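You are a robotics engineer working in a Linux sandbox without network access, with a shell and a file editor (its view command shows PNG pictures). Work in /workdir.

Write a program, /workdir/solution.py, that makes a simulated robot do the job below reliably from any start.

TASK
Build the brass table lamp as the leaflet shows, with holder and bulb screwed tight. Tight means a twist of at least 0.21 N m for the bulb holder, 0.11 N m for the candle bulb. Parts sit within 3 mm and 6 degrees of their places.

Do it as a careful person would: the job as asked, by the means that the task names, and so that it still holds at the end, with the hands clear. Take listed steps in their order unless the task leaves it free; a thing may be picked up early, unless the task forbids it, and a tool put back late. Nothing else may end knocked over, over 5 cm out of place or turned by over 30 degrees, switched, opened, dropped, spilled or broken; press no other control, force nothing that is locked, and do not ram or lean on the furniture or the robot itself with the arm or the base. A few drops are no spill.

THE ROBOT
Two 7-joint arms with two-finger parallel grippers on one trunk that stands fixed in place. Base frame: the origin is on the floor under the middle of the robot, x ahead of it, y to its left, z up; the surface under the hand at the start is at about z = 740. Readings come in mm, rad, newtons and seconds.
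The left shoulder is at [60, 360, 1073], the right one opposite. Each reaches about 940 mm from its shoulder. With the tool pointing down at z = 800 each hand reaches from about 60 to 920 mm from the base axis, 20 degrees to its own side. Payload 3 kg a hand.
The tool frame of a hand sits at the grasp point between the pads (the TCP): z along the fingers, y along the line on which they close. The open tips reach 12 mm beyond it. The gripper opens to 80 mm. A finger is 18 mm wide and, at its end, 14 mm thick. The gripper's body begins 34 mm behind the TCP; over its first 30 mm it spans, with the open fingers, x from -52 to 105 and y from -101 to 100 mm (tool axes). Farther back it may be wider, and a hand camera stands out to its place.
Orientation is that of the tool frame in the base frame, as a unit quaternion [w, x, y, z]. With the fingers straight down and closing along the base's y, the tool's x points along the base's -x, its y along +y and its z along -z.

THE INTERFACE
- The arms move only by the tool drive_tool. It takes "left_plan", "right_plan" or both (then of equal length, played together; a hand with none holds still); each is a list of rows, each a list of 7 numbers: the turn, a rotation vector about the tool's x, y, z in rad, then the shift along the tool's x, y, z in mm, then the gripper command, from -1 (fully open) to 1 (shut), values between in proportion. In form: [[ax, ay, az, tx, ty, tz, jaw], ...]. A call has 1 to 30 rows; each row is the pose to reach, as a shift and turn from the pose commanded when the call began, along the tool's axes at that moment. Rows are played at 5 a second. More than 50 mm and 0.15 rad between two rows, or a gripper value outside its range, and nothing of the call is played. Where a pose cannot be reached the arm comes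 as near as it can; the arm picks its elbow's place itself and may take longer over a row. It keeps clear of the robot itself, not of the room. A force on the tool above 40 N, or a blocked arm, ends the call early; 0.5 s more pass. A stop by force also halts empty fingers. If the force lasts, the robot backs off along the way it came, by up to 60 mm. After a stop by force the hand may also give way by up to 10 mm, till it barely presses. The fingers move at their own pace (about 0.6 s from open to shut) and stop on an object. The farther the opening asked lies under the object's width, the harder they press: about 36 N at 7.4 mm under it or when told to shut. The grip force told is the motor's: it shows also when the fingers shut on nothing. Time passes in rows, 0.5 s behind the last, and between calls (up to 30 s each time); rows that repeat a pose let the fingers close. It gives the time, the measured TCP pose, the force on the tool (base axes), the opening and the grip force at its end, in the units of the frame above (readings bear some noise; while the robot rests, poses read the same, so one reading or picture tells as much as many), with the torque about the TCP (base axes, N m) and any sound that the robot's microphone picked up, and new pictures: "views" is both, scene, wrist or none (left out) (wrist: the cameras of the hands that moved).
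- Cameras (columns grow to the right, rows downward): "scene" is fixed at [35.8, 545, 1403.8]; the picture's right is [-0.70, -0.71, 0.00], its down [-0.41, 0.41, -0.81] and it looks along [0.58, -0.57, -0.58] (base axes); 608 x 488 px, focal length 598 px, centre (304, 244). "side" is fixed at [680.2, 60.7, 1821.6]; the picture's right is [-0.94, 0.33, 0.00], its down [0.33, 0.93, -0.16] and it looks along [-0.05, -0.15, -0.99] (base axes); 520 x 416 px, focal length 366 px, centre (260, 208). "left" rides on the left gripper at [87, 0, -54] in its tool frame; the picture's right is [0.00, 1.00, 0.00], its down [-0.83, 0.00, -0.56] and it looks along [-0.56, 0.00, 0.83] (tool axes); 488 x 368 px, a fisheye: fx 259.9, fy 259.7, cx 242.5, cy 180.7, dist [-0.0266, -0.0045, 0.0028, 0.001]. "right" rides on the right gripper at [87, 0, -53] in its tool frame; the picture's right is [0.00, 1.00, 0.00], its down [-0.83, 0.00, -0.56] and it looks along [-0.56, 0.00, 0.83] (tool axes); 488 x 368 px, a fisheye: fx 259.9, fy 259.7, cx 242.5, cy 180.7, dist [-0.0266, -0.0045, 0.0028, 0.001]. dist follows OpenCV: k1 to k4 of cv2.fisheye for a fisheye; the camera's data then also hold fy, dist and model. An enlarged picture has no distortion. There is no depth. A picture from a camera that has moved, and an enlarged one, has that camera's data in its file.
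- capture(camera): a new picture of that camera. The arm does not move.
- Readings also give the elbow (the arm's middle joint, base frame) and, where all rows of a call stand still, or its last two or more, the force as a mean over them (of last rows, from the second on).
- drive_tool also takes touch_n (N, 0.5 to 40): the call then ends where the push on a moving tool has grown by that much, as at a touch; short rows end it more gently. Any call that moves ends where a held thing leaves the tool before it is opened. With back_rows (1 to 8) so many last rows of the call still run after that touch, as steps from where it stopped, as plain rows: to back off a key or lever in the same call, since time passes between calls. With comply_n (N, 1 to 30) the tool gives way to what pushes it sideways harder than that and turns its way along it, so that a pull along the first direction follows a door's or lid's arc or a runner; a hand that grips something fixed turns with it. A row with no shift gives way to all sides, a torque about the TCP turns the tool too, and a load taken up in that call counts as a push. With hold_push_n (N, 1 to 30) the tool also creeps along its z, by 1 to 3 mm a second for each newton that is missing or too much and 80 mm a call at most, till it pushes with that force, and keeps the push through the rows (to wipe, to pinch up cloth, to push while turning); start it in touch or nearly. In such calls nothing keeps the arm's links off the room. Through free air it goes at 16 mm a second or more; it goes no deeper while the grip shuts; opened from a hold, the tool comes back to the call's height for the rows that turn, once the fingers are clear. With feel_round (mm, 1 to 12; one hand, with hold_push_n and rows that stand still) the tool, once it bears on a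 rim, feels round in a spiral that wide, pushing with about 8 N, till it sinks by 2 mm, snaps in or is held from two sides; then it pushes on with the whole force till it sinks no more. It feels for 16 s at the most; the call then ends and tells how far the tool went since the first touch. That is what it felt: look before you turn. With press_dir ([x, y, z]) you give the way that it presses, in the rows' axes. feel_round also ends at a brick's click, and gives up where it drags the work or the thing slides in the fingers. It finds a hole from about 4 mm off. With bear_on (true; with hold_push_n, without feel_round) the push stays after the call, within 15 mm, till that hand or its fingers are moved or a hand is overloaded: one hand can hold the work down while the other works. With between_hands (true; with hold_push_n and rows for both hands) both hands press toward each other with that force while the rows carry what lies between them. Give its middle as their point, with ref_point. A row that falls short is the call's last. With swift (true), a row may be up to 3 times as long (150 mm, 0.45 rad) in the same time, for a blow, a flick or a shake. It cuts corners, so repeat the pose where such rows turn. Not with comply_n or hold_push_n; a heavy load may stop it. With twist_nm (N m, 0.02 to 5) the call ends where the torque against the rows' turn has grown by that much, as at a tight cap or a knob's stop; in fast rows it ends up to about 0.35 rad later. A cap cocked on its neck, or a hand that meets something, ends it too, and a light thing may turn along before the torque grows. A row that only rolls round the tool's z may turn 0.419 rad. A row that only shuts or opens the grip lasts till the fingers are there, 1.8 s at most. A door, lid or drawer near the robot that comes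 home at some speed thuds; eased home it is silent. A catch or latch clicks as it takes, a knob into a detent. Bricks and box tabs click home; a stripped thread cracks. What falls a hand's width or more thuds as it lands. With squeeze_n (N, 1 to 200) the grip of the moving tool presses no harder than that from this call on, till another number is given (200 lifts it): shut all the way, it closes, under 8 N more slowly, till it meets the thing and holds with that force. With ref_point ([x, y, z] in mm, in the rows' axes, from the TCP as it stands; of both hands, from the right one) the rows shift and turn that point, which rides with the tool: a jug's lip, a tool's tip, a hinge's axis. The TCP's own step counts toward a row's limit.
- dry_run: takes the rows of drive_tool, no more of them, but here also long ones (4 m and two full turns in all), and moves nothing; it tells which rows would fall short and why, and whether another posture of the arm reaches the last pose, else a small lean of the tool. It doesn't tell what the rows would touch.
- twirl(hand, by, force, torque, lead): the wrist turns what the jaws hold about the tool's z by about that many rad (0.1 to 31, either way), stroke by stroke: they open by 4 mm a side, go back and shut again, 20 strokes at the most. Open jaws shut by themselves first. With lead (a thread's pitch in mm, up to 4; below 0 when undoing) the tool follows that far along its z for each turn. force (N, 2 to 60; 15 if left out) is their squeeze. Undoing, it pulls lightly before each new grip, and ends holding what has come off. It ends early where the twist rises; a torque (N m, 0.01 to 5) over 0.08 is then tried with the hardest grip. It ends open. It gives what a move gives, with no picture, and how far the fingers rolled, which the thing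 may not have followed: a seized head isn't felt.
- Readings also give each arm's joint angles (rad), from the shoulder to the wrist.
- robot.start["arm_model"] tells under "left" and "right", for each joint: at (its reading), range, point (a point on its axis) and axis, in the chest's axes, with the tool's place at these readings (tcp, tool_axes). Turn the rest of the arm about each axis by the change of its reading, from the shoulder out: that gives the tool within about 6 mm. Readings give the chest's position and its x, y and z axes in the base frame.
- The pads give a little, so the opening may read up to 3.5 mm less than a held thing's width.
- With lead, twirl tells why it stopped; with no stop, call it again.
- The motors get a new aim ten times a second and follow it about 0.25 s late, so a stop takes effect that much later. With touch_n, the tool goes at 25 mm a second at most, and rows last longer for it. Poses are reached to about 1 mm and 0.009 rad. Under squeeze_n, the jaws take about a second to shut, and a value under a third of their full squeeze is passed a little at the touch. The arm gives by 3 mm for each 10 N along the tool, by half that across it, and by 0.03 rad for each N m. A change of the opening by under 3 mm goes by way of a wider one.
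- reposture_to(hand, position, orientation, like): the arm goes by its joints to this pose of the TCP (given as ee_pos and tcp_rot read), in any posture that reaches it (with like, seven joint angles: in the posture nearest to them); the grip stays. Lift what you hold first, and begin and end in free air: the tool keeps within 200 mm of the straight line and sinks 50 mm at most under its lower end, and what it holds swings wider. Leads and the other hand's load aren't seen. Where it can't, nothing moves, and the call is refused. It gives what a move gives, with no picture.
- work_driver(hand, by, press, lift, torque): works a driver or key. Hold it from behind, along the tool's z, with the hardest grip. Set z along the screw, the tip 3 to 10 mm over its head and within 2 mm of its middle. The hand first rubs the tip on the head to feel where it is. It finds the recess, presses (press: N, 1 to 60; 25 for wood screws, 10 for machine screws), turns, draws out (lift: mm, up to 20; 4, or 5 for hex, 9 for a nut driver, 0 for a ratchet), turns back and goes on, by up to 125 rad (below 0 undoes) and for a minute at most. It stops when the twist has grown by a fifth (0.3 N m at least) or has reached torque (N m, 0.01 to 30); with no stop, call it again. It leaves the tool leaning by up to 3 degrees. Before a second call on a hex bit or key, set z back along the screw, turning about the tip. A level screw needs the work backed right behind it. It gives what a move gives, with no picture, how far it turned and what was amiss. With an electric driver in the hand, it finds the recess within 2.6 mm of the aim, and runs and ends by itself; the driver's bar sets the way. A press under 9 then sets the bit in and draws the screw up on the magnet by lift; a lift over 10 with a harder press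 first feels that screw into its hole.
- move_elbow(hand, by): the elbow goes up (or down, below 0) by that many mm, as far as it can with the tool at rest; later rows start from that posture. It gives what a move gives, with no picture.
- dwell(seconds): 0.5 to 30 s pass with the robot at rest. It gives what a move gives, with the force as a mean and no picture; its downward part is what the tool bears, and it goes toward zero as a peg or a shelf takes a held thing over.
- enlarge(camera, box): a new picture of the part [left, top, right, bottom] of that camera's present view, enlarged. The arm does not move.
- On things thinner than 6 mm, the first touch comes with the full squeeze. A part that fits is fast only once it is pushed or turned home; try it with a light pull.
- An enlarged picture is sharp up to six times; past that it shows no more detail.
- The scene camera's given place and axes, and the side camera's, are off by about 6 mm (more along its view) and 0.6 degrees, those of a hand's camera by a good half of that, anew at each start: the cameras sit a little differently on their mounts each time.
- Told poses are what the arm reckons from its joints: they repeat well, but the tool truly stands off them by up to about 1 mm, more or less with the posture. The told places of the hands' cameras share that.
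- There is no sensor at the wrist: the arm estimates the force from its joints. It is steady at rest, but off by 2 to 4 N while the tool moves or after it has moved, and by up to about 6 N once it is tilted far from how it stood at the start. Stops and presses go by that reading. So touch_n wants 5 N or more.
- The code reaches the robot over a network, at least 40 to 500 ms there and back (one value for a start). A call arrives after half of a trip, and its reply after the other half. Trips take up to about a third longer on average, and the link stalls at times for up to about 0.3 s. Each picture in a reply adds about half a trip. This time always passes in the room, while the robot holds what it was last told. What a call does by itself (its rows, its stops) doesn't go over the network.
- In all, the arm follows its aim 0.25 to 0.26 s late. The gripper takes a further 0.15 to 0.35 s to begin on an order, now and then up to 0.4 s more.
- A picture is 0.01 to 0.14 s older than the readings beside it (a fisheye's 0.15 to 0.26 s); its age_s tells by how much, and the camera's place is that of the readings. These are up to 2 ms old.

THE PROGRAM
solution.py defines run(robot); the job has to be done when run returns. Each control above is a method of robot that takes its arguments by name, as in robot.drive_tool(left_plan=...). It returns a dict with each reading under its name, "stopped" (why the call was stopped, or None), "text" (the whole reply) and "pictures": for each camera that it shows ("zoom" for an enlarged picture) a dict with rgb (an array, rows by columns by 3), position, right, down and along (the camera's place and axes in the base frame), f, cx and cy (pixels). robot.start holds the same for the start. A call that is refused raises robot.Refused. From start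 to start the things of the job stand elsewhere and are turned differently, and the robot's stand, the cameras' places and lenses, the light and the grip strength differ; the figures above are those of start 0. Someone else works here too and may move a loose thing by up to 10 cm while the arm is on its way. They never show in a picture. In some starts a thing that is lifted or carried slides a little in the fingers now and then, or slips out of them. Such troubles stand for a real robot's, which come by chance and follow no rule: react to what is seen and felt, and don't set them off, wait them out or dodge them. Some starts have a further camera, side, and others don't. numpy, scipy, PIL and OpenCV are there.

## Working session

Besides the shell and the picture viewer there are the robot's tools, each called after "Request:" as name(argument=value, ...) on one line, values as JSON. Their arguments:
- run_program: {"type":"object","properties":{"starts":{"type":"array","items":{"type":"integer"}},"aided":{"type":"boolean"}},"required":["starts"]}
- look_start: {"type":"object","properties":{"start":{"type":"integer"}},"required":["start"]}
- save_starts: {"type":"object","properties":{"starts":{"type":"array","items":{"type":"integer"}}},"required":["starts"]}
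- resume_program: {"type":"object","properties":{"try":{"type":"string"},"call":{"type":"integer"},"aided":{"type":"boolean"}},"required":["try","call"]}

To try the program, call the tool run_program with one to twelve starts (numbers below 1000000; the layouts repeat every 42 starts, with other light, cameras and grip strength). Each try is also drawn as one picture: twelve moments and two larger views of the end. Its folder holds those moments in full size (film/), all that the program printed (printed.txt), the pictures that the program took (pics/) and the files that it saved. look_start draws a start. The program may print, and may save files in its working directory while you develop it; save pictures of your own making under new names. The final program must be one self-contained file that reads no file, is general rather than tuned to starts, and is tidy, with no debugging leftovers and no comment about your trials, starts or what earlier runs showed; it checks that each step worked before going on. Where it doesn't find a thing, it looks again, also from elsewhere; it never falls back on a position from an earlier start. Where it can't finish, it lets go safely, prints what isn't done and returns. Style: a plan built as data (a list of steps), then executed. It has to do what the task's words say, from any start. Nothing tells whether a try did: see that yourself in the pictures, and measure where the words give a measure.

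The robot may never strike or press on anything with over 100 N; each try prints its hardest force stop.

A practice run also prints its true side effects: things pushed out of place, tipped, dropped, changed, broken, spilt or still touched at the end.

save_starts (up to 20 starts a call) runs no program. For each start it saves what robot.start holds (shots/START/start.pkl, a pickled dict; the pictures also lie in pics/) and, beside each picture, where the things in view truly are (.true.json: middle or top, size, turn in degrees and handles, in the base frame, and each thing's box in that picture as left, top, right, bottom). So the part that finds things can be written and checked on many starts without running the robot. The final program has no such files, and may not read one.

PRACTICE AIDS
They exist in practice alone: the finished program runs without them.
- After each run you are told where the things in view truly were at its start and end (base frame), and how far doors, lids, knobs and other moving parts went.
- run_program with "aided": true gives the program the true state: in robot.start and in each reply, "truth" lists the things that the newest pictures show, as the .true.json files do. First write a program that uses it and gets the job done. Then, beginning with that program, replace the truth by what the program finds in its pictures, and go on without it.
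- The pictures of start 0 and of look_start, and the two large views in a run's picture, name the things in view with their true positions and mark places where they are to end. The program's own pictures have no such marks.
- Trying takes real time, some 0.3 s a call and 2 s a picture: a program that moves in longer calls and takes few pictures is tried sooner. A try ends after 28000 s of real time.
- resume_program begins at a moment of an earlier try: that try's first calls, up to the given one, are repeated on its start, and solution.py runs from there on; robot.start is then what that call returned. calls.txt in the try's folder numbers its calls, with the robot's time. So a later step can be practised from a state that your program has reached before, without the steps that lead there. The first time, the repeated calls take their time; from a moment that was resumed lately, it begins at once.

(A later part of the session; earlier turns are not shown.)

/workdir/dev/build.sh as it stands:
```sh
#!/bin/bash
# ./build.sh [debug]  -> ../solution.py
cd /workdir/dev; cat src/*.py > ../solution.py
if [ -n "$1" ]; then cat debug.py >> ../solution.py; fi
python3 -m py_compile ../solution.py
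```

Request:
run_program(starts=[5,36,32,18], aided=true)

```text
start 5: the program ran to its end; ended at 276 s after 152 calls; force stops 0; side effects: none; picture: runs/027_start5/film.png
truly, at the start (base frame, mm): lamp foot middle [562.0, 104.0, 821.0], turned 154.0 degrees; lamp collar middle [792.0, 155.0, 751.0], turned -115.0 degrees; fluted column middle [892.0, 128.0, 768.0], turned -18.0 degrees; china bead middle [569.0, 292.0, 763.0], turned 32.0 degrees; wooden sleeve middle [635.0, 357.0, 760.0], turned 157.0 degrees; brass cup middle [546.0, -47.0, 747.0], turned -119.0 degrees; glass chimney middle [746.0, 71.0, 796.0], turned -67.0 degrees; pleated shade middle [820.0, -128.0, 797.0], turned -88.0 degrees; bulb holder middle [675.0, -141.0, 770.0], turned -179.0 degrees; candle bulb middle [671.0, -265.0, 775.0], turned 127.0 degrees; parts board middle [740.0, -115.0, 754.0], turned -90.0 degrees; peg board middle [656.0, 341.0, 751.0], turned -105.0 degrees
truly, at the end (base frame, mm): lamp foot middle [562.0, 104.0, 821.0], turned 154.0 degrees; lamp collar middle [792.0, 155.0, 751.0], turned -115.0 degrees; fluted column middle [892.0, 128.0, 768.0], turned -18.0 degrees; china bead middle [569.0, 292.0, 763.0], turned 32.0 degrees; wooden sleeve middle [635.0, 357.0, 760.0], turned 157.0 degrees; brass cup middle [546.0, -47.0, 747.0], turned -119.0 degrees; glass chimney middle [746.0, 71.0, 796.0], turned -67.0 degrees; pleated shade middle [820.0, -128.0, 797.0], turned -88.0 degrees; bulb holder middle [675.0, -141.0, 770.0], turned -179.0 degrees; candle bulb middle [671.0, -265.0, 775.0], turned 127.0 degrees
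1 [338, -560, 1098, 744] {}
2 [334, -552, 1098, 756] {}

start 36: the program ran to its end; ended at 314 s after 152 calls; force stops 0; side effects: none; picture: runs/027_start36/film.png
truly, at the start (base frame, mm): lamp foot middle [513.0, -36.0, 821.0], turned 56.0 degrees; lamp collar middle [794.0, 29.0, 751.0], turned -76.0 degrees; fluted column middle [662.0, -76.0, 768.0], turned -154.0 degrees; china bead middle [439.0, 172.0, 753.0], turned 12.0 degrees; wooden sleeve middle [632.0, 27.0, 750.0], turned -22.0 degrees; brass cup middle [518.0, -307.0, 747.0], turned -55.0 degrees; glass chimney middle [848.0, -91.0, 764.0], turned 175.0 degrees; pleated shade middle [750.0, -283.0, 797.0], turned -91.0 degrees; bulb holder middle [787.0, -15.0, 760.0], turned 26.0 degrees; candle bulb middle [624.0, -422.0, 775.0], turned 114.0 degrees; parts board middle [706.0, -252.0, 754.0], turned -91.0 degrees; peg board middle [650.0, 150.0, 751.0], turned -90.0 degrees
truly, at the end (base frame, mm): lamp foot middle [513.0, -36.0, 821.0], turned 56.0 degrees; lamp collar middle [794.0, 29.0, 751.0], turned -76.0 degrees; fluted column middle [662.0, -76.0, 768.0], turned -154.0 degrees; china bead middle [439.0, 172.0, 753.0], turned 12.0 degrees; wooden sleeve middle [632.0, 27.0, 750.0], turned -22.0 degrees; brass cup middle [518.0, -307.0, 747.0], turned -55.0 degrees; glass chimney middle [848.0, -91.0, 764.0], turned 175.0 degrees; pleated shade middle [750.0, -283.0, 797.0], turned -91.0 degrees; bulb holder middle [787.0, -15.0, 760.0], turned 26.0 degrees; candle bulb middle [624.0, -422.0, 775.0], turned 114.0 degrees
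1 [286, -696, 1098, 604] {'himney': 9}
2 [282, -704, 1098, 604] {}

start 32: the program ran to its end; ended at 266 s after 152 calls; force stops 0; side effects: none; picture: runs/027_start32/film.png
truly, at the start (base frame, mm): lamp foot middle [713.0, -42.0, 821.0], turned -161.0 degrees; lamp collar middle [425.0, 77.0, 751.0], turned 8.0 degrees; fluted column middle [483.0, 295.0, 768.0], turned -95.0 degrees; china bead middle [549.0, -80.0, 753.0], turned 137.0 degrees; wooden sleeve middle [449.0, 215.0, 750.0], turned -20.0 degrees; brass cup middle [707.0, -436.0, 747.0], turned -46.0 degrees; glass chimney middle [621.0, -184.0, 806.0], turned -88.0 degrees; pleated shade middle [670.0, -287.0, 797.0], turned -88.0 degrees; bulb holder middle [561.0, -200.0, 770.0], turned 40.0 degrees; candle bulb middle [457.0, -302.0, 775.0], turned -64.0 degrees; parts board middle [624.0, -259.0, 754.0], turned -88.0 degrees; peg board middle [600.0, 150.0, 751.0], turned -90.0 degrees
truly, at the end (base frame, mm): lamp foot middle [713.0, -42.0, 821.0], turned -161.0 degrees; lamp collar middle [425.0, 77.0, 751.0], turned 8.0 degrees; fluted column middle [483.0, 295.0, 768.0], turned -95.0 degrees; china bead middle [549.0, -80.0, 753.0], turned 137.0 degrees; wooden sleeve middle [449.0, 215.0, 750.0], turned -20.0 degrees; brass cup middle [707.0, -436.0, 747.0], turned -46.0 degrees; glass chimney middle [621.0, -184.0, 806.0], turned -88.0 degrees; pleated shade middle [670.0, -287.0, 797.0], turned -88.0 degrees; bulb holder middle [561.0, -200.0, 770.0], turned 40.0 degrees; candle bulb middle [457.0, -302.0, 775.0], turned -64.0 degrees
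1 [230, -708, 1098, 612] {}
2 [234, -704, 1098, 604] {}

start 18: the program ran to its end; ended at 282 s after 152 calls; force stops 0; side effects: none; picture: runs/027_start18/film.png
truly, at the start (base frame, mm): lamp foot middle [590.0, -50.0, 821.0], turned -90.0 degrees; lamp collar middle [745.0, -56.0, 751.0], turned -178.0 degrees; fluted column middle [376.0, 124.0, 768.0], turned 105.0 degrees; china bead middle [713.0, 223.0, 753.0], turned 160.0 degrees; wooden sleeve middle [378.0, 179.0, 750.0], turned -179.0 degrees; brass cup middle [456.0, 32.0, 747.0], turned 71.0 degrees; glass chimney middle [775.0, -89.0, 765.0], turned -43.0 degrees; pleated shade middle [509.0, -405.0, 792.0], turned 164.0 degrees; bulb holder middle [691.0, -252.0, 770.0], turned -159.0 degrees; candle bulb middle [472.0, -246.0, 775.0], turned -94.0 degrees; parts board middle [641.0, -261.0, 754.0], turned -87.0 degrees; peg board middle [600.0, 150.0, 751.0], turned -90.0 degrees
truly, at the end (base frame, mm): lamp foot middle [590.0, -50.0, 821.0], turned -90.0 degrees; lamp collar middle [745.0, -56.0, 751.0], turned -178.0 degrees; fluted column middle [376.0, 124.0, 768.0], turned 105.0 degrees; china bead middle [713.0, 223.0, 753.0], turned 160.0 degrees; wooden sleeve middle [378.0, 179.0, 750.0], turned -179.0 degrees; brass cup middle [456.0, 32.0, 747.0], turned 71.0 degrees; glass chimney middle [775.0, -89.0, 765.0], turned -43.0 degrees; pleated shade middle [509.0, -405.0, 792.0], turned 164.0 degrees; bulb holder middle [691.0, -252.0, 770.0], turned -159.0 degrees; candle bulb middle [472.0, -246.0, 775.0], turned -94.0 degrees
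1 [230, -708, 1098, 604] {}
2 [230, -704, 1098, 604] {}
```

```bash
cd /workdir/dev; ./build.sh; cp ../solution.py v2_solution.py; python3 lint.py; grep -n -i -E "truth|debug|start [0-9]|trial|open\(['\"]|pickle" ../solution.py; wc -l ../solution.py; md5sum ../solution.py
```

```text
free unused {'_pose'}
unused def __mul__
edges unused {'_eye'}
get_bearings unused {'_step'}
clear_away unused {'_step'}
1872 ../solution.py
75486f3752df1d8ba5facb6fdf68d00b  ../solution.py
```

Request:
run_program(starts=[176,178,185,187,193,194,199,200,204,205,173,184])

```text
start 176: the program ran to its end; ended at 1115 s after 551 calls; force stops 0; side effects: none; picture: runs/028_start176/film.png
truly, at the start (base frame, mm): lamp foot middle [498.0, 152.0, 821.0], turned 21.0 degrees; lamp collar middle [636.0, 522.0, 751.0], turned -20.0 degrees; fluted column middle [371.0, 287.0, 768.0], turned 76.0 degrees; china bead middle [445.0, 269.0, 753.0], turned -8.0 degrees; wooden sleeve middle [768.0, 162.0, 750.0], turned -4.0 degrees; brass cup middle [699.0, 145.0, 747.0], turned 87.0 degrees; glass chimney middle [535.0, -252.0, 796.0], turned 65.0 degrees; pleated shade middle [728.0, -181.0, 794.0], turned 174.0 degrees; bulb holder middle [673.0, 73.0, 760.0], turned -98.0 degrees; candle bulb middle [466.0, -178.0, 775.0], turned 108.0 degrees; peg board middle [600.0, 350.0, 751.0], turned -90.0 degrees; parts board middle [640.0, -65.0, 754.0], turned -90.0 degrees
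truly, at the end (base frame, mm): lamp foot middle [498.0, 153.0, 821.0], turned 18.0 degrees; lamp collar middle [498.0, 152.0, 775.0], turned -70.0 degrees; fluted column middle [498.0, 152.0, 814.0], turned 12.0 degrees; china bead middle [498.0, 153.0, 855.0], turned -25.0 degrees; wooden sleeve middle [499.0, 153.0, 878.0], turned -61.0 degrees; brass cup middle [499.0, 153.0, 895.0], turned 70.0 degrees; glass chimney middle [498.0, 152.0, 948.0], turned 105.0 degrees; pleated shade middle [498.0, 152.0, 981.0], turned 167.0 degrees; bulb holder middle [498.0, 153.0, 912.0], turned -135.0 degrees; candle bulb middle [498.0, 153.0, 951.0], turned 116.0 degrees; peg board middle [600.0, 350.0, 751.0], turned -90.0 degrees
Find the foot and the parts: the foot is not to be seen.
The bulb holder is tight at 0.37 N m.
The bulb is tight at 0.37 N m.
The lamp is built.

start 178: the program ran to its end; ended at 911 s after 436 calls; force stops 0; side effects: none; picture: runs/028_start178/film.png
truly, at the start (base frame, mm): lamp foot middle [661.0, -77.0, 821.0], turned 1.0 degrees; lamp collar middle [445.0, 17.0, 751.0], turned -10.0 degrees; fluted column middle [676.0, 102.0, 778.0], turned -27.0 degrees; china bead middle [769.0, 38.0, 753.0], turned 53.0 degrees; wooden sleeve middle [762.0, -99.0, 750.0], turned -144.0 degrees; brass cup middle [458.0, -328.0, 747.0], turned 114.0 degrees; glass chimney middle [402.0, -83.0, 796.0], turned -125.0 degrees; pleated shade middle [692.0, -390.0, 797.0], turned 79.0 degrees; bulb holder middle [382.0, -321.0, 760.0], turned 118.0 degrees; candle bulb middle [497.0, -73.0, 775.0], turned 78.0 degrees; parts board middle [663.0, -303.0, 754.0], turned -92.0 degrees; peg board middle [622.0, 96.0,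 751.0], turned -92.0 degrees
truly, at the end (base frame, mm): lamp foot middle [661.0, -77.0, 821.0], turned 1.0 degrees; lamp collar middle [661.0, -77.0, 775.0], turned 0.0 degrees; fluted column middle [661.0, -76.0, 814.0], turned -26.0 degrees; china bead middle [846.0, -53.0, 758.0], turned 28.0 degrees; wooden sleeve middle [352.0, 53.0, 750.0], turned -124.0 degrees; brass cup middle [458.0, -328.0, 747.0], turned 114.0 degrees; glass chimney middle [402.0, -83.0, 796.0], turned -125.0 degrees; pleated shade middle [692.0, -390.0, 797.0], turned 79.0 degrees; bulb holder middle [382.0, -321.0, 760.0], turned 118.0 degrees; candle bulb middle [497.0, -73.0, 775.0], turned 78.0 degrees
Slide the column on, narrow end up: the column is not where it was.
Slide the bead on: the bead has slipped from the fingers.
Slide the bead on: there is no way to take the bead.
Slide the bead on: there is no way to take the bead.
Slide the bead on: there is no way to take the bead.
Slide the bead on: there is no way to take the bead.
Slide the bead on: there is no way to take the bead.
Slide the bead on: there is no way to take the bead.
Slide the bead on: there is no way to take the bead.
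Not done: Slide the bead on; Slide the sleeve on; Slide the cup on, open side up; Screw the bulb holder tight; Screw the bulb tight; Stand the chimney in the cup; Set the shade on the chimney; Take the hands away.

start 185: the program ran to its end; ended at 1040 s after 498 calls; force stops 0; side effects: none; picture: runs/028_start185/film.png
truly, at the start (base frame, mm): lamp foot middle [446.0, -105.0, 821.0], turned 147.0 degrees; lamp collar middle [559.0, 267.0, 751.0], turned -23.0 degrees; fluted column middle [418.0, 83.0, 768.0], turned 145.0 degrees; china bead middle [616.0, -53.0, 753.0], turned 144.0 degrees; wooden sleeve middle [610.0, 15.0, 760.0], turned 26.0 degrees; brass cup middle [715.0, -141.0, 747.0], turned -76.0 degrees; glass chimney middle [473.0, -335.0, 806.0], turned -68.0 degrees; pleated shade middle [688.0, -431.0, 793.0], turned 117.0 degrees; bulb holder middle [610.0, -146.0, 760.0], turned 164.0 degrees; candle bulb middle [478.0, -445.0, 775.0], turned -179.0 degrees; parts board middle [590.0, -315.0, 754.0], turned -90.0 degrees; peg board middle [551.0, 97.0, 751.0], turned -95.0 degrees; leaflet middle [864.0, -41.0, 873.0], turned -90.0 degrees
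truly, at the end (base frame, mm): lamp foot middle [445.0, -107.0, 821.0], turned 144.0 degrees; lamp collar middle [444.0, -107.0, 775.0], turned -67.0 degrees; fluted column middle [445.0, -106.0, 814.0], turned 121.0 degrees; china bead middle [446.0, -107.0, 855.0], turned 151.0 degrees; wooden sleeve middle [446.0, -107.0, 878.0], turned 7.0 degrees; brass cup middle [445.0, -107.0, 895.0], turned -20.0 degrees; glass chimney middle [445.0, -107.0, 948.0], turned -38.0 degrees; pleated shade middle [445.0, -107.0, 981.0], turned 97.0 degrees; bulb holder middle [445.0, -107.0, 912.0], turned 143.0 degrees; candle bulb middle [445.0, -107.0, 951.0], turned -149.0 degrees; parts board middle [590.0, -315.0, 754.0], turned -90.0 degrees
The bulb holder is tight at 0.33 N m.
The bulb is tight at 0.39 N m.
The lamp is built.

start 187: the program ran to its end; ended at 1155 s after 536 calls; force stops 0; side effects: none; picture: runs/028_start187/film.png
truly, at the start (base frame, mm): lamp foot middle [576.0, 106.0, 821.0], turned -20.0 degrees; lamp collar middle [842.0, 422.0, 751.0], turned -167.0 degrees; fluted column middle [700.0, 275.0, 778.0], turned 119.0 degrees; china bead middle [498.0, 439.0, 753.0], turned -123.0 degrees; wooden sleeve middle [530.0, 246.0, 750.0], turned -110.0 degrees; brass cup middle [482.0, -148.0, 747.0], turned 58.0 degrees; glass chimney middle [708.0, 110.0, 796.0], turned 33.0 degrees; pleated shade middle [810.0, -214.0, 793.0], turned -128.0 degrees; bulb holder middle [843.0, 128.0, 760.0], turned -51.0 degrees; candle bulb middle [559.0, -29.0, 775.0], turned 135.0 degrees; peg board middle [650.0, 300.0, 751.0], turned -90.0 degrees; parts board middle [708.0, -98.0, 754.0], turned -90.0 degrees
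truly, at the end (base frame, mm): lamp foot middle [577.0, 107.0, 821.0], turned -22.0 degrees; lamp collar middle [577.0, 107.0, 775.0], turned 157.0 degrees; fluted column middle [577.0, 108.0, 814.0], turned 86.0 degrees; china bead middle [576.0, 107.0, 855.0], turned -175.0 degrees; wooden sleeve middle [577.0, 108.0, 878.0], turned -132.0 degrees; brass cup middle [576.0, 108.0, 895.0], turned 66.0 degrees; glass chimney middle [576.0, 107.0, 948.0], turned 2.0 degrees; pleated shade middle [577.0, 107.0, 981.0], turned -162.0 degrees; bulb holder middle [577.0, 107.0, 912.0], turned -132.0 degrees; candle bulb middle [577.0, 107.0, 951.0], turned 134.0 degrees
The bulb holder is tight at 0.46 N m.
The bulb is tight at 0.42 N m.
The lamp is built.

start 193: the program ran to its end; ended at 1142 s after 520 calls; force stops 0; side effects: none; picture: runs/028_start193/film.png
truly, at the start (base frame, mm): lamp foot middle [552.0, 15.0, 821.0], turned -91.0 degrees; lamp collar middle [378.0, 46.0, 751.0], turned 29.0 degrees; fluted column middle [738.0, 138.0, 753.0], turned 78.0 degrees; china bead middle [494.0, 278.0, 753.0], turned 35.0 degrees; wooden sleeve middle [748.0, 210.0, 750.0], turned -134.0 degrees; brass cup middle [384.0, -62.0, 747.0], turned 28.0 degrees; glass chimney middle [742.0, 8.0, 796.0], turned 28.0 degrees; pleated shade middle [687.0, -147.0, 797.0], turned -13.0 degrees; bulb holder middle [565.0, -377.0, 760.0], turned 60.0 degrees; candle bulb middle [502.0, -228.0, 775.0], turned 79.0 degrees; peg board middle [621.0, 188.0, 751.0], turned -94.0 degrees; parts board middle [642.0, -193.0, 754.0], turned -90.0 degrees; leaflet middle [916.0, 113.0, 873.0], turned -83.0 degrees
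truly, at the end (base frame, mm): lamp foot middle [553.0, 16.0, 821.0], turned -91.0 degrees; lamp collar middle [552.0, 16.0, 775.0], turned 13.0 degrees; fluted column middle [553.0, 16.0, 814.0], turned -31.0 degrees; china bead middle [553.0, 16.0, 855.0], turned 14.0 degrees; wooden sleeve middle [553.0, 15.0, 878.0], turned 165.0 degrees; brass cup middle [553.0, 16.0, 895.0], turned 47.0 degrees; glass chimney middle [553.0, 15.0, 948.0], turned 19.0 degrees; pleated shade middle [553.0, 17.0, 981.0], turned 7.0 degrees; bulb holder middle [553.0, 16.0, 912.0], turned -68.0 degrees
The bulb holder is tight at 0.43 N m.
The bulb is tight at 0.43 N m.
The lamp is built.

start 194: the program ran to its end; ended at 1035 s after 517 calls; force stops 0; side effects: none; picture: runs/028_start194/film.png
truly, at the start (base frame, mm): lamp foot middle [539.0, -23.0, 821.0], turned 180.0 degrees; lamp collar middle [666.0, -68.0, 751.0], turned 34.0 degrees; fluted column middle [383.0, 136.0, 768.0], turned 39.0 degrees; china bead middle [745.0, 281.0, 753.0], turned -9.0 degrees; wooden sleeve middle [581.0, 204.0, 760.0], turned -77.0 degrees; brass cup middle [510.0, -154.0, 753.0], turned 112.0 degrees; glass chimney middle [608.0, -416.0, 796.0], turned -178.0 degrees; pleated shade middle [686.0, -279.0, 797.0], turned -97.0 degrees; bulb holder middle [705.0, 33.0, 760.0], turned 57.0 degrees; candle bulb middle [772.0, -131.0, 775.0], turned -68.0 degrees; peg board middle [590.0, 163.0, 751.0], turned -85.0 degrees; parts board middle [645.0, -244.0, 754.0], turned -97.0 degrees
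truly, at the end (base frame, mm): lamp foot middle [538.0, -23.0, 821.0], turned 179.0 degrees; lamp collar middle [538.0, -22.0, 775.0], turned 31.0 degrees; fluted column middle [539.0, -23.0, 814.0], turned 31.0 degrees; china bead middle [539.0, -23.0, 855.0], turned -41.0 degrees; wooden sleeve middle [539.0, -23.0, 878.0], turned -106.0 degrees; brass cup middle [538.0, -22.0, 895.0], turned -162.0 degrees; glass chimney middle [538.0, -23.0, 948.0], turned -138.0 degrees; pleated shade middle [539.0, -23.0, 981.0], turned -67.0 degrees; bulb holder middle [538.0, -23.0, 912.0], turned 14.0 degrees; candle bulb middle [538.0, -23.0, 951.0], turned -29.0 degrees
The bulb holder is tight at 0.53 N m.
The bulb is tight at 0.38 N m.
The lamp is built.

start 199: the program ran to its end; ended at 1262 s after 639 calls; force stops 0; side effects: none; picture: runs/028_start199/film.png
truly, at the start (base frame, mm): lamp foot middle [522.0, -95.0, 821.0], turned -120.0 degrees; lamp collar middle [675.0, -60.0, 751.0], turned 138.0 degrees; fluted column middle [771.0, -12.0, 768.0], turned -111.0 degrees; china bead middle [435.0, 50.0, 753.0], turned -11.0 degrees; wooden sleeve middle [704.0, 31.0, 750.0], turned 98.0 degrees; brass cup middle [592.0, -492.0, 747.0], turned -99.0 degrees; glass chimney middle [713.0, -236.0, 806.0], turned -164.0 degrees; pleated shade middle [729.0, -416.0, 795.0], turned 110.0 degrees; bulb holder middle [369.0, -305.0, 760.0], turned 155.0 degrees; candle bulb middle [594.0, -371.0, 785.0], turned -149.0 degrees; peg board middle [600.0, 100.0, 751.0], turned -90.0 degrees; parts board middle [654.0, -310.0, 754.0], turned -90.0 degrees; leaflet middle [926.0, 5.0, 873.0], turned -89.0 degrees
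truly, at the end (base frame, mm): lamp foot middle [522.0, -95.0, 821.0], turned -121.0 degrees; lamp collar middle [521.0, -95.0, 775.0], turned 147.0 degrees; fluted column middle [522.0, -95.0, 814.0], turned -41.0 degrees; china bead middle [522.0, -95.0, 855.0], turned -23.0 degrees; wooden sleeve middle [522.0, -95.0, 878.0], turned 16.0 degrees; brass cup middle [521.0, -95.0, 895.0], turned -57.0 degrees; glass chimney middle [522.0, -95.0, 948.0], turned -144.0 degrees; pleated shade middle [522.0, -95.0, 981.0], turned 146.0 degrees; bulb holder middle [522.0, -95.0, 912.0], turned 141.0 degrees; candle bulb middle [522.0, -95.0, 951.0], turned -110.0 degrees
The bulb holder is tight at 0.59 N m.
The bulb is tight at 0.45 N m.
Set the shade on the chimney: the shade has slipped from the fingers.
The lamp is built.

start 200: the program ran to its end; ended at 1245 s after 524 calls; force stops 0; side effects: none; picture: runs/028_start200/film.png
truly, at the start (base frame, mm): lamp foot middle [713.0, -42.0, 821.0], turned -161.0 degrees; lamp collar middle [425.0, 77.0, 751.0], turned 8.0 degrees; fluted column middle [483.0, 295.0, 768.0], turned -95.0 degrees; china bead middle [549.0, -80.0, 753.0], turned 137.0 degrees; wooden sleeve middle [449.0, 215.0, 750.0], turned -20.0 degrees; brass cup middle [708.0, -436.0, 747.0], turned -46.0 degrees; glass chimney middle [621.0, -184.0, 806.0], turned -88.0 degrees; pleated shade middle [670.0, -287.0, 797.0], turned -88.0 degrees; bulb holder middle [561.0, -200.0, 770.0], turned 40.0 degrees; candle bulb middle [457.0, -302.0, 775.0], turned -64.0 degrees; parts board middle [624.0, -258.0, 754.0], turned -88.0 degrees; peg board middle [600.0, 150.0, 751.0], turned -90.0 degrees; leaflet middle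 [950.0, -14.0, 873.0], turned -97.0 degrees
truly, at the end (base frame, mm): lamp foot middle [713.0, -42.0, 821.0], turned -162.0 degrees; lamp collar middle [714.0, -42.0, 775.0], turned -3.0 degrees; fluted column middle [714.0, -42.0, 814.0], turned -126.0 degrees; china bead middle [714.0, -42.0, 855.0], turned 146.0 degrees; wooden sleeve middle [713.0, -42.0, 878.0], turned -31.0 degrees; brass cup middle [714.0, -42.0, 895.0], turned -17.0 degrees; glass chimney middle [714.0, -42.0, 948.0], turned -67.0 degrees; pleated shade middle [714.0, -41.0, 981.0], turned -57.0 degrees; bulb holder middle [713.0, -42.0, 912.0], turned -18.0 degrees; candle bulb middle [713.0, -42.0, 951.0], turned -36.0 degrees
The bulb holder is tight at 0.50 N m.
The bulb is tight at 0.53 N m.
The lamp is built.

start 204: the program ran to its end; ended at 1232 s after 604 calls; force stops 0; side effects: none; picture: runs/028_start204/film.png
truly, at the start (base frame, mm): lamp foot middle [513.0, -36.0, 821.0], turned 56.0 degrees; lamp collar middle [794.0, 29.0, 751.0], turned -76.0 degrees; fluted column middle [662.0, -76.0, 768.0], turned -154.0 degrees; china bead middle [439.0, 172.0, 753.0], turned 12.0 degrees; wooden sleeve middle [632.0, 27.0, 750.0], turned -22.0 degrees; brass cup middle [518.0, -307.0, 747.0], turned -55.0 degrees; glass chimney middle [848.0, -91.0, 764.0], turned 175.0 degrees; pleated shade middle [750.0, -283.0, 797.0], turned -91.0 degrees; bulb holder middle [787.0, -15.0, 760.0], turned 26.0 degrees; candle bulb middle [624.0, -422.0, 775.0], turned 114.0 degrees; peg board middle [650.0, 150.0, 751.0], turned -90.0 degrees; parts board middle [706.0, -252.0, 754.0], turned -91.0 degrees
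truly, at the end (base frame, mm): lamp foot middle [459.0, 25.0, 821.0], turned 58.0 degrees; lamp collar middle [460.0, 25.0, 775.0], turned -147.0 degrees; fluted column middle [459.0, 25.0, 814.0], turned -145.0 degrees; china bead middle [459.0, 26.0, 855.0], turned 1.0 degrees; wooden sleeve middle [459.0, 25.0, 878.0], turned -13.0 degrees; brass cup middle [458.0, 25.0, 895.0], turned -25.0 degrees; glass chimney middle [459.0, 26.0, 948.0], turned 164.0 degrees; pleated shade middle [460.0, 26.0, 981.0], turned -60.0 degrees; bulb holder middle [459.0, 25.0, 912.0], turned -60.0 degrees; candle bulb middle [459.0, 25.0, 951.0], turned 153.0 degrees
Find the foot and the parts: the foot is not to be seen.
The bulb holder is tight at 0.38 N m.
The bulb is tight at 0.33 N m.
The lamp is built.

start 205: the program ran to its end; ended at 1401 s after 603 calls; force stops 0; side effects: none; picture: runs/028_start205/film.png
truly, at the start (base frame, mm): lamp foot middle [720.0, -41.0, 821.0], turned 130.0 degrees; lamp collar middle [487.0, 24.0, 751.0], turned -155.0 degrees; fluted column middle [538.0, 282.0, 768.0], turned 82.0 degrees; china bead middle [556.0, -54.0, 753.0], turned -1.0 degrees; wooden sleeve middle [605.0, 178.0, 760.0], turned -150.0 degrees; brass cup middle [583.0, -418.0, 756.0], turned -88.0 degrees; glass chimney middle [651.0, -315.0, 806.0], turned -136.0 degrees; pleated shade middle [797.0, -405.0, 795.0], turned -178.0 degrees; bulb holder middle [577.0, 14.0, 760.0], turned 144.0 degrees; candle bulb middle [522.0, -246.0, 775.0], turned -91.0 degrees; parts board middle [711.0, -310.0, 754.0], turned -90.0 degrees; peg board middle [650.0, 150.0, 751.0], turned -90.0 degrees; leaflet middle [1007.0, -87.0, 873.0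], turned -90.0 degrees
truly, at the end (base frame, mm): lamp foot middle [696.0, -65.0, 821.0], turned 82.0 degrees; lamp collar middle [696.0, -64.0, 775.0], turned 145.0 degrees; fluted column middle [695.0, -65.0, 814.0], turned 4.0 degrees; china bead middle [696.0, -65.0, 855.0], turned -48.0 degrees; wooden sleeve middle [695.0, -65.0, 878.0], turned 141.0 degrees; brass cup middle [696.0, -65.0, 895.0], turned -87.0 degrees; glass chimney middle [695.0, -65.0, 948.0], turned -126.0 degrees; pleated shade middle [696.0, -65.0, 981.0], turned 123.0 degrees; bulb holder middle [696.0, -65.0, 912.0], turned 69.0 degrees; candle bulb middle [696.0, -65.0, 951.0], turned -93.0 degrees
Screw the bulb holder tight: the right arm did not get through.
Screw the bulb holder tight: the fingers do not close properly on the bulb holder.
The bulb holder is tight at 0.39 N m.
The bulb is tight at 0.35 N m.
The lamp is built.

start 173: the program ran to its end; ended at 1136 s after 512 calls; force stops 0; side effects: none; picture: runs/028_start173/film.png
truly, at the start (base frame, mm): lamp foot middle [562.0, 104.0, 821.0], turned 154.0 degrees; lamp collar middle [792.0, 155.0, 751.0], turned -115.0 degrees; fluted column middle [892.0, 128.0, 768.0], turned -18.0 degrees; china bead middle [569.0, 292.0, 763.0], turned 32.0 degrees; wooden sleeve middle [635.0, 357.0, 760.0], turned 157.0 degrees; brass cup middle [546.0, -47.0, 747.0], turned -119.0 degrees; glass chimney middle [746.0, 71.0, 796.0], turned -67.0 degrees; pleated shade middle [820.0, -128.0, 797.0], turned -88.0 degrees; bulb holder middle [675.0, -141.0, 770.0], turned -179.0 degrees; candle bulb middle [671.0, -265.0, 775.0], turned 127.0 degrees; parts board middle [740.0, -115.0, 754.0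], turned -90.0 degrees; peg board middle [656.0, 341.0, 751.0], turned -105.0 degrees
truly, at the end (base frame, mm): lamp foot middle [562.0, 104.0, 821.0], turned 153.0 degrees; lamp collar middle [562.0, 104.0, 775.0], turned -59.0 degrees; fluted column middle [562.0, 104.0, 814.0], turned -119.0 degrees; china bead middle [562.0, 103.0, 855.0], turned -30.0 degrees; wooden sleeve middle [561.0, 104.0, 878.0], turned 110.0 degrees; brass cup middle [563.0, 103.0, 895.0], turned -121.0 degrees; glass chimney middle [562.0, 104.0, 948.0], turned -77.0 degrees; pleated shade middle [562.0, 105.0, 981.0], turned -38.0 degrees; bulb holder middle [562.0, 104.0, 912.0], turned 168.0 degrees; candle bulb middle [562.0, 104.0, 951.0], turned 153.0 degrees
The bulb holder is tight at 0.49 N m.
The bulb is tight at 0.55 N m.
The lamp is built.

start 184: the program ran to its end; ended at 1046 s after 538 calls; force stops 0; side effects: none; picture: runs/028_start184/film.png
truly, at the start (base frame, mm): lamp foot middle [540.0, 50.0, 821.0], turned -90.0 degrees; lamp collar middle [701.0, 146.0, 751.0], turned 41.0 degrees; fluted column middle [533.0, 209.0, 778.0], turned 43.0 degrees; china bead middle [368.0, 268.0, 757.0], turned -84.0 degrees; wooden sleeve middle [693.0, 247.0, 750.0], turned -104.0 degrees; brass cup middle [334.0, -180.0, 747.0], turned 108.0 degrees; glass chimney middle [398.0, 76.0, 796.0], turned -168.0 degrees; pleated shade middle [650.0, -286.0, 797.0], turned -97.0 degrees; bulb holder middle [646.0, 14.0, 760.0], turned -139.0 degrees; candle bulb middle [428.0, -138.0, 775.0], turned 5.0 degrees; parts board middle [605.0, -185.0, 754.0], turned -95.0 degrees; peg board middle [472.0, 264.0, 751.0], turned -103.0 degrees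; leaflet middle [888.0, 22.0, 873.0], turned -92.0 degrees
truly, at the end (base frame, mm): lamp foot middle [540.0, 50.0, 821.0], turned -90.0 degrees; lamp collar middle [540.0, 51.0, 775.0], turned 31.0 degrees; fluted column middle [541.0, 50.0, 814.0], turned 28.0 degrees; china bead middle [540.0, 50.0, 855.0], turned 51.0 degrees; wooden sleeve middle [540.0, 49.0, 878.0], turned -125.0 degrees; brass cup middle [540.0, 49.0, 895.0], turned 117.0 degrees; glass chimney middle [541.0, 50.0, 948.0], turned -179.0 degrees; pleated shade middle [541.0, 51.0, 981.0], turned -67.0 degrees; bulb holder middle [540.0, 50.0, 912.0], turned 176.0 degrees; candle bulb middle [540.0, 50.0, 951.0], turned 3.0 degrees; peg board middle [472.0, 264.0, 751.0], turned -103.0 degrees
The bulb holder is tight at 0.34 N m.
The bulb is tight at 0.29 N m.
The lamp is built.
```

```bash
cd /workdir; ls runs/028_start178 runs/028_start178/film; ls runs/028_start178/pics | tail -8; grep -n "twirl" runs/028_start205/calls.txt; awk '$1>=340 && $1<=400' runs/028_start205/calls.txt | tr '\n' ';' | sed 's/  */ /g' | cut -c1-2500
```

```text
runs/028_start178:
calls.txt
film
film.png
pics
printed.txt
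solution.py

runs/028_start178/film:
00_0s.png
01_28s.png
02_71s.png
03_97s.png
04_155s.png
05_205s.png
06_285s.png
07_359s.png
08_501s.png
09_628s.png
10_824s.png
11_911s.png
477_zoom.json
477_zoom.png
478_right.json
478_right.png
481_zoom.json
481_zoom.png
482_right.json
482_right.png
325:325 674.1 s twirl
326:326 744.3 s twirl
392:392 923.8 s twirl
418:418 993.2 s twirl
488:488 1159.5 s twirl
489:489 1196.3 s twirl
340 764.6 s drive_tool;341 766.0 s drive_tool;342 767.4 s drive_tool;343 768.8 s drive_tool;344 770.2 s drive_tool;345 771.6 s drive_tool;346 773.1 s drive_tool;347 774.5 s drive_tool;348 776.3 s drive_tool;349 777.7 s drive_tool;350 780.5 s drive_tool;351 781.9 s drive_tool;352 783.3 s drive_tool;353 784.8 s drive_tool;354 786.2 s drive_tool;355 787.6 s drive_tool;356 789.0 s drive_tool;357 791.1 s drive_tool;358 792.5 s drive_tool;359 794.0 s drive_tool;360 795.4 s drive_tool;361 796.8 s drive_tool;362 798.2 s drive_tool;363 799.6 s drive_tool;364 801.0 s drive_tool;365 802.4 s drive_tool;366 803.9 s drive_tool;367 805.3 s drive_tool;368 806.7 s drive_tool;369 808.1 s drive_tool;370 809.5 s drive_tool;371 811.4 s drive_tool;372 812.8 s drive_tool;373 814.4 s drive_tool;374 818.9 s drive_tool;375 820.0 s reposture_to;376 820.4 s dry_run;377 824.6 s drive_tool;378 825.0 s enlarge;379 825.5 s dry_run;380 829.8 s drive_tool;381 830.1 s enlarge;382 835.2 s dry_run;383 836.2 s drive_tool;384 839.2 s drive_tool;385 840.7 s drive_tool;386 842.9 s drive_tool;387 844.3 s drive_tool;388 845.7 s drive_tool;389 847.1 s drive_tool;390 848.5 s drive_tool;391 850.3 s drive_tool;392 923.8 s twirl;393 927.8 s drive_tool;394 929.2 s drive_tool;395 930.6 s drive_tool;396 932.1 s drive_tool;397 933.5 s drive_tool;398 934.9 s drive_tool;399 936.3 s drive_tool;400 937.9 s drive_tool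;
```

View /workdir/runs/028_start178/film.png

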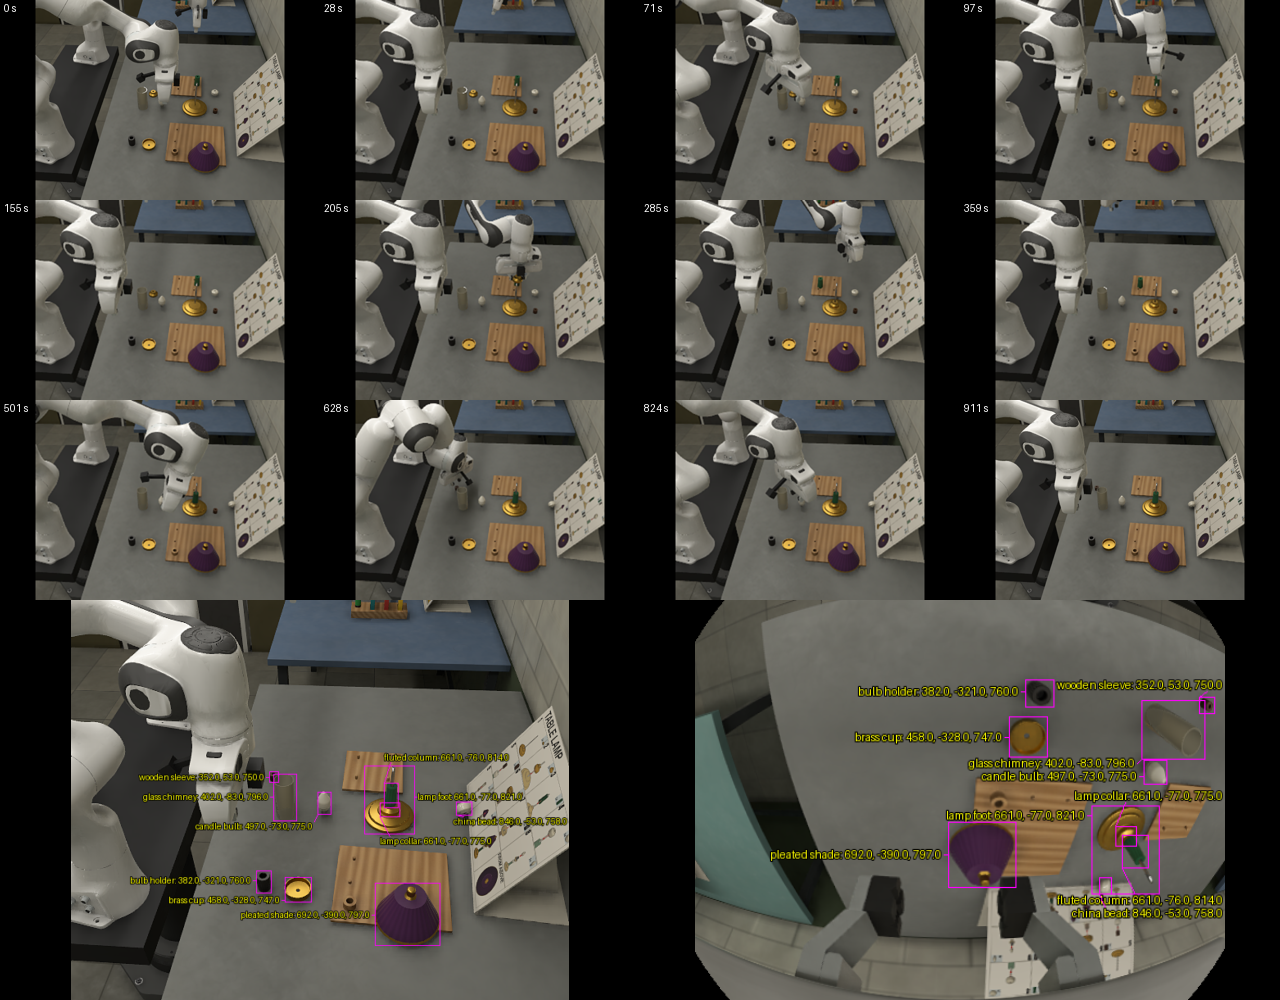

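```bash
cd /workdir; md5sum solution.py; ls dev dev/src; wc -l dev/src/*.py
```

```text
75486f3752df1d8ba5facb6fdf68d00b  solution.py
dev:
a.out
b.out
build.sh
cs.py
debug.py
dv.py
fake.py
fitprof.py
gt.pkl
gt.py
lg.sh
lint.py
m.png
mont.py
mounts.pkl
prof.out
prof0.py
prof1.py
sab.py
shift.py
sim.out
sim.py
src
src_before_tidy
sub.py
t1.py
t10.py
t11.py
t12.py
t13.py
t14.py
t2.py
t20.py
t21.py
t22.py
t23.py
t24.py
t25.py
t26.py
t27.py
t28.py
t29.py
t3.py
t30.py
t31.py
t32.py
t33.py
t34.py
t4.py
t40.py
t41.py
t42.py
t43.py
t44.py
t45.py
t5.py
t6.py
t7.py
t8.py
t9.py
tq.py
truth.py
v1_solution.py
v2_solution.py
x1.py
x2.py
x3.py
x4.py
x5.py
x6.py
x7.py
xlib.py

dev/src:
00_head.py
10_geom.py
15_things.py
20_view.py
30_find.py
40_arms.py
50_plan.py
60_work.py
70_run.py
   60 dev/src/00_head.py
  255 dev/src/10_geom.py
   60 dev/src/15_things.py
  213 dev/src/20_view.py
  184 dev/src/30_find.py
  289 dev/src/40_arms.py
  236 dev/src/50_plan.py
  550 dev/src/60_work.py
   25 dev/src/70_run.py
 1872 total
```

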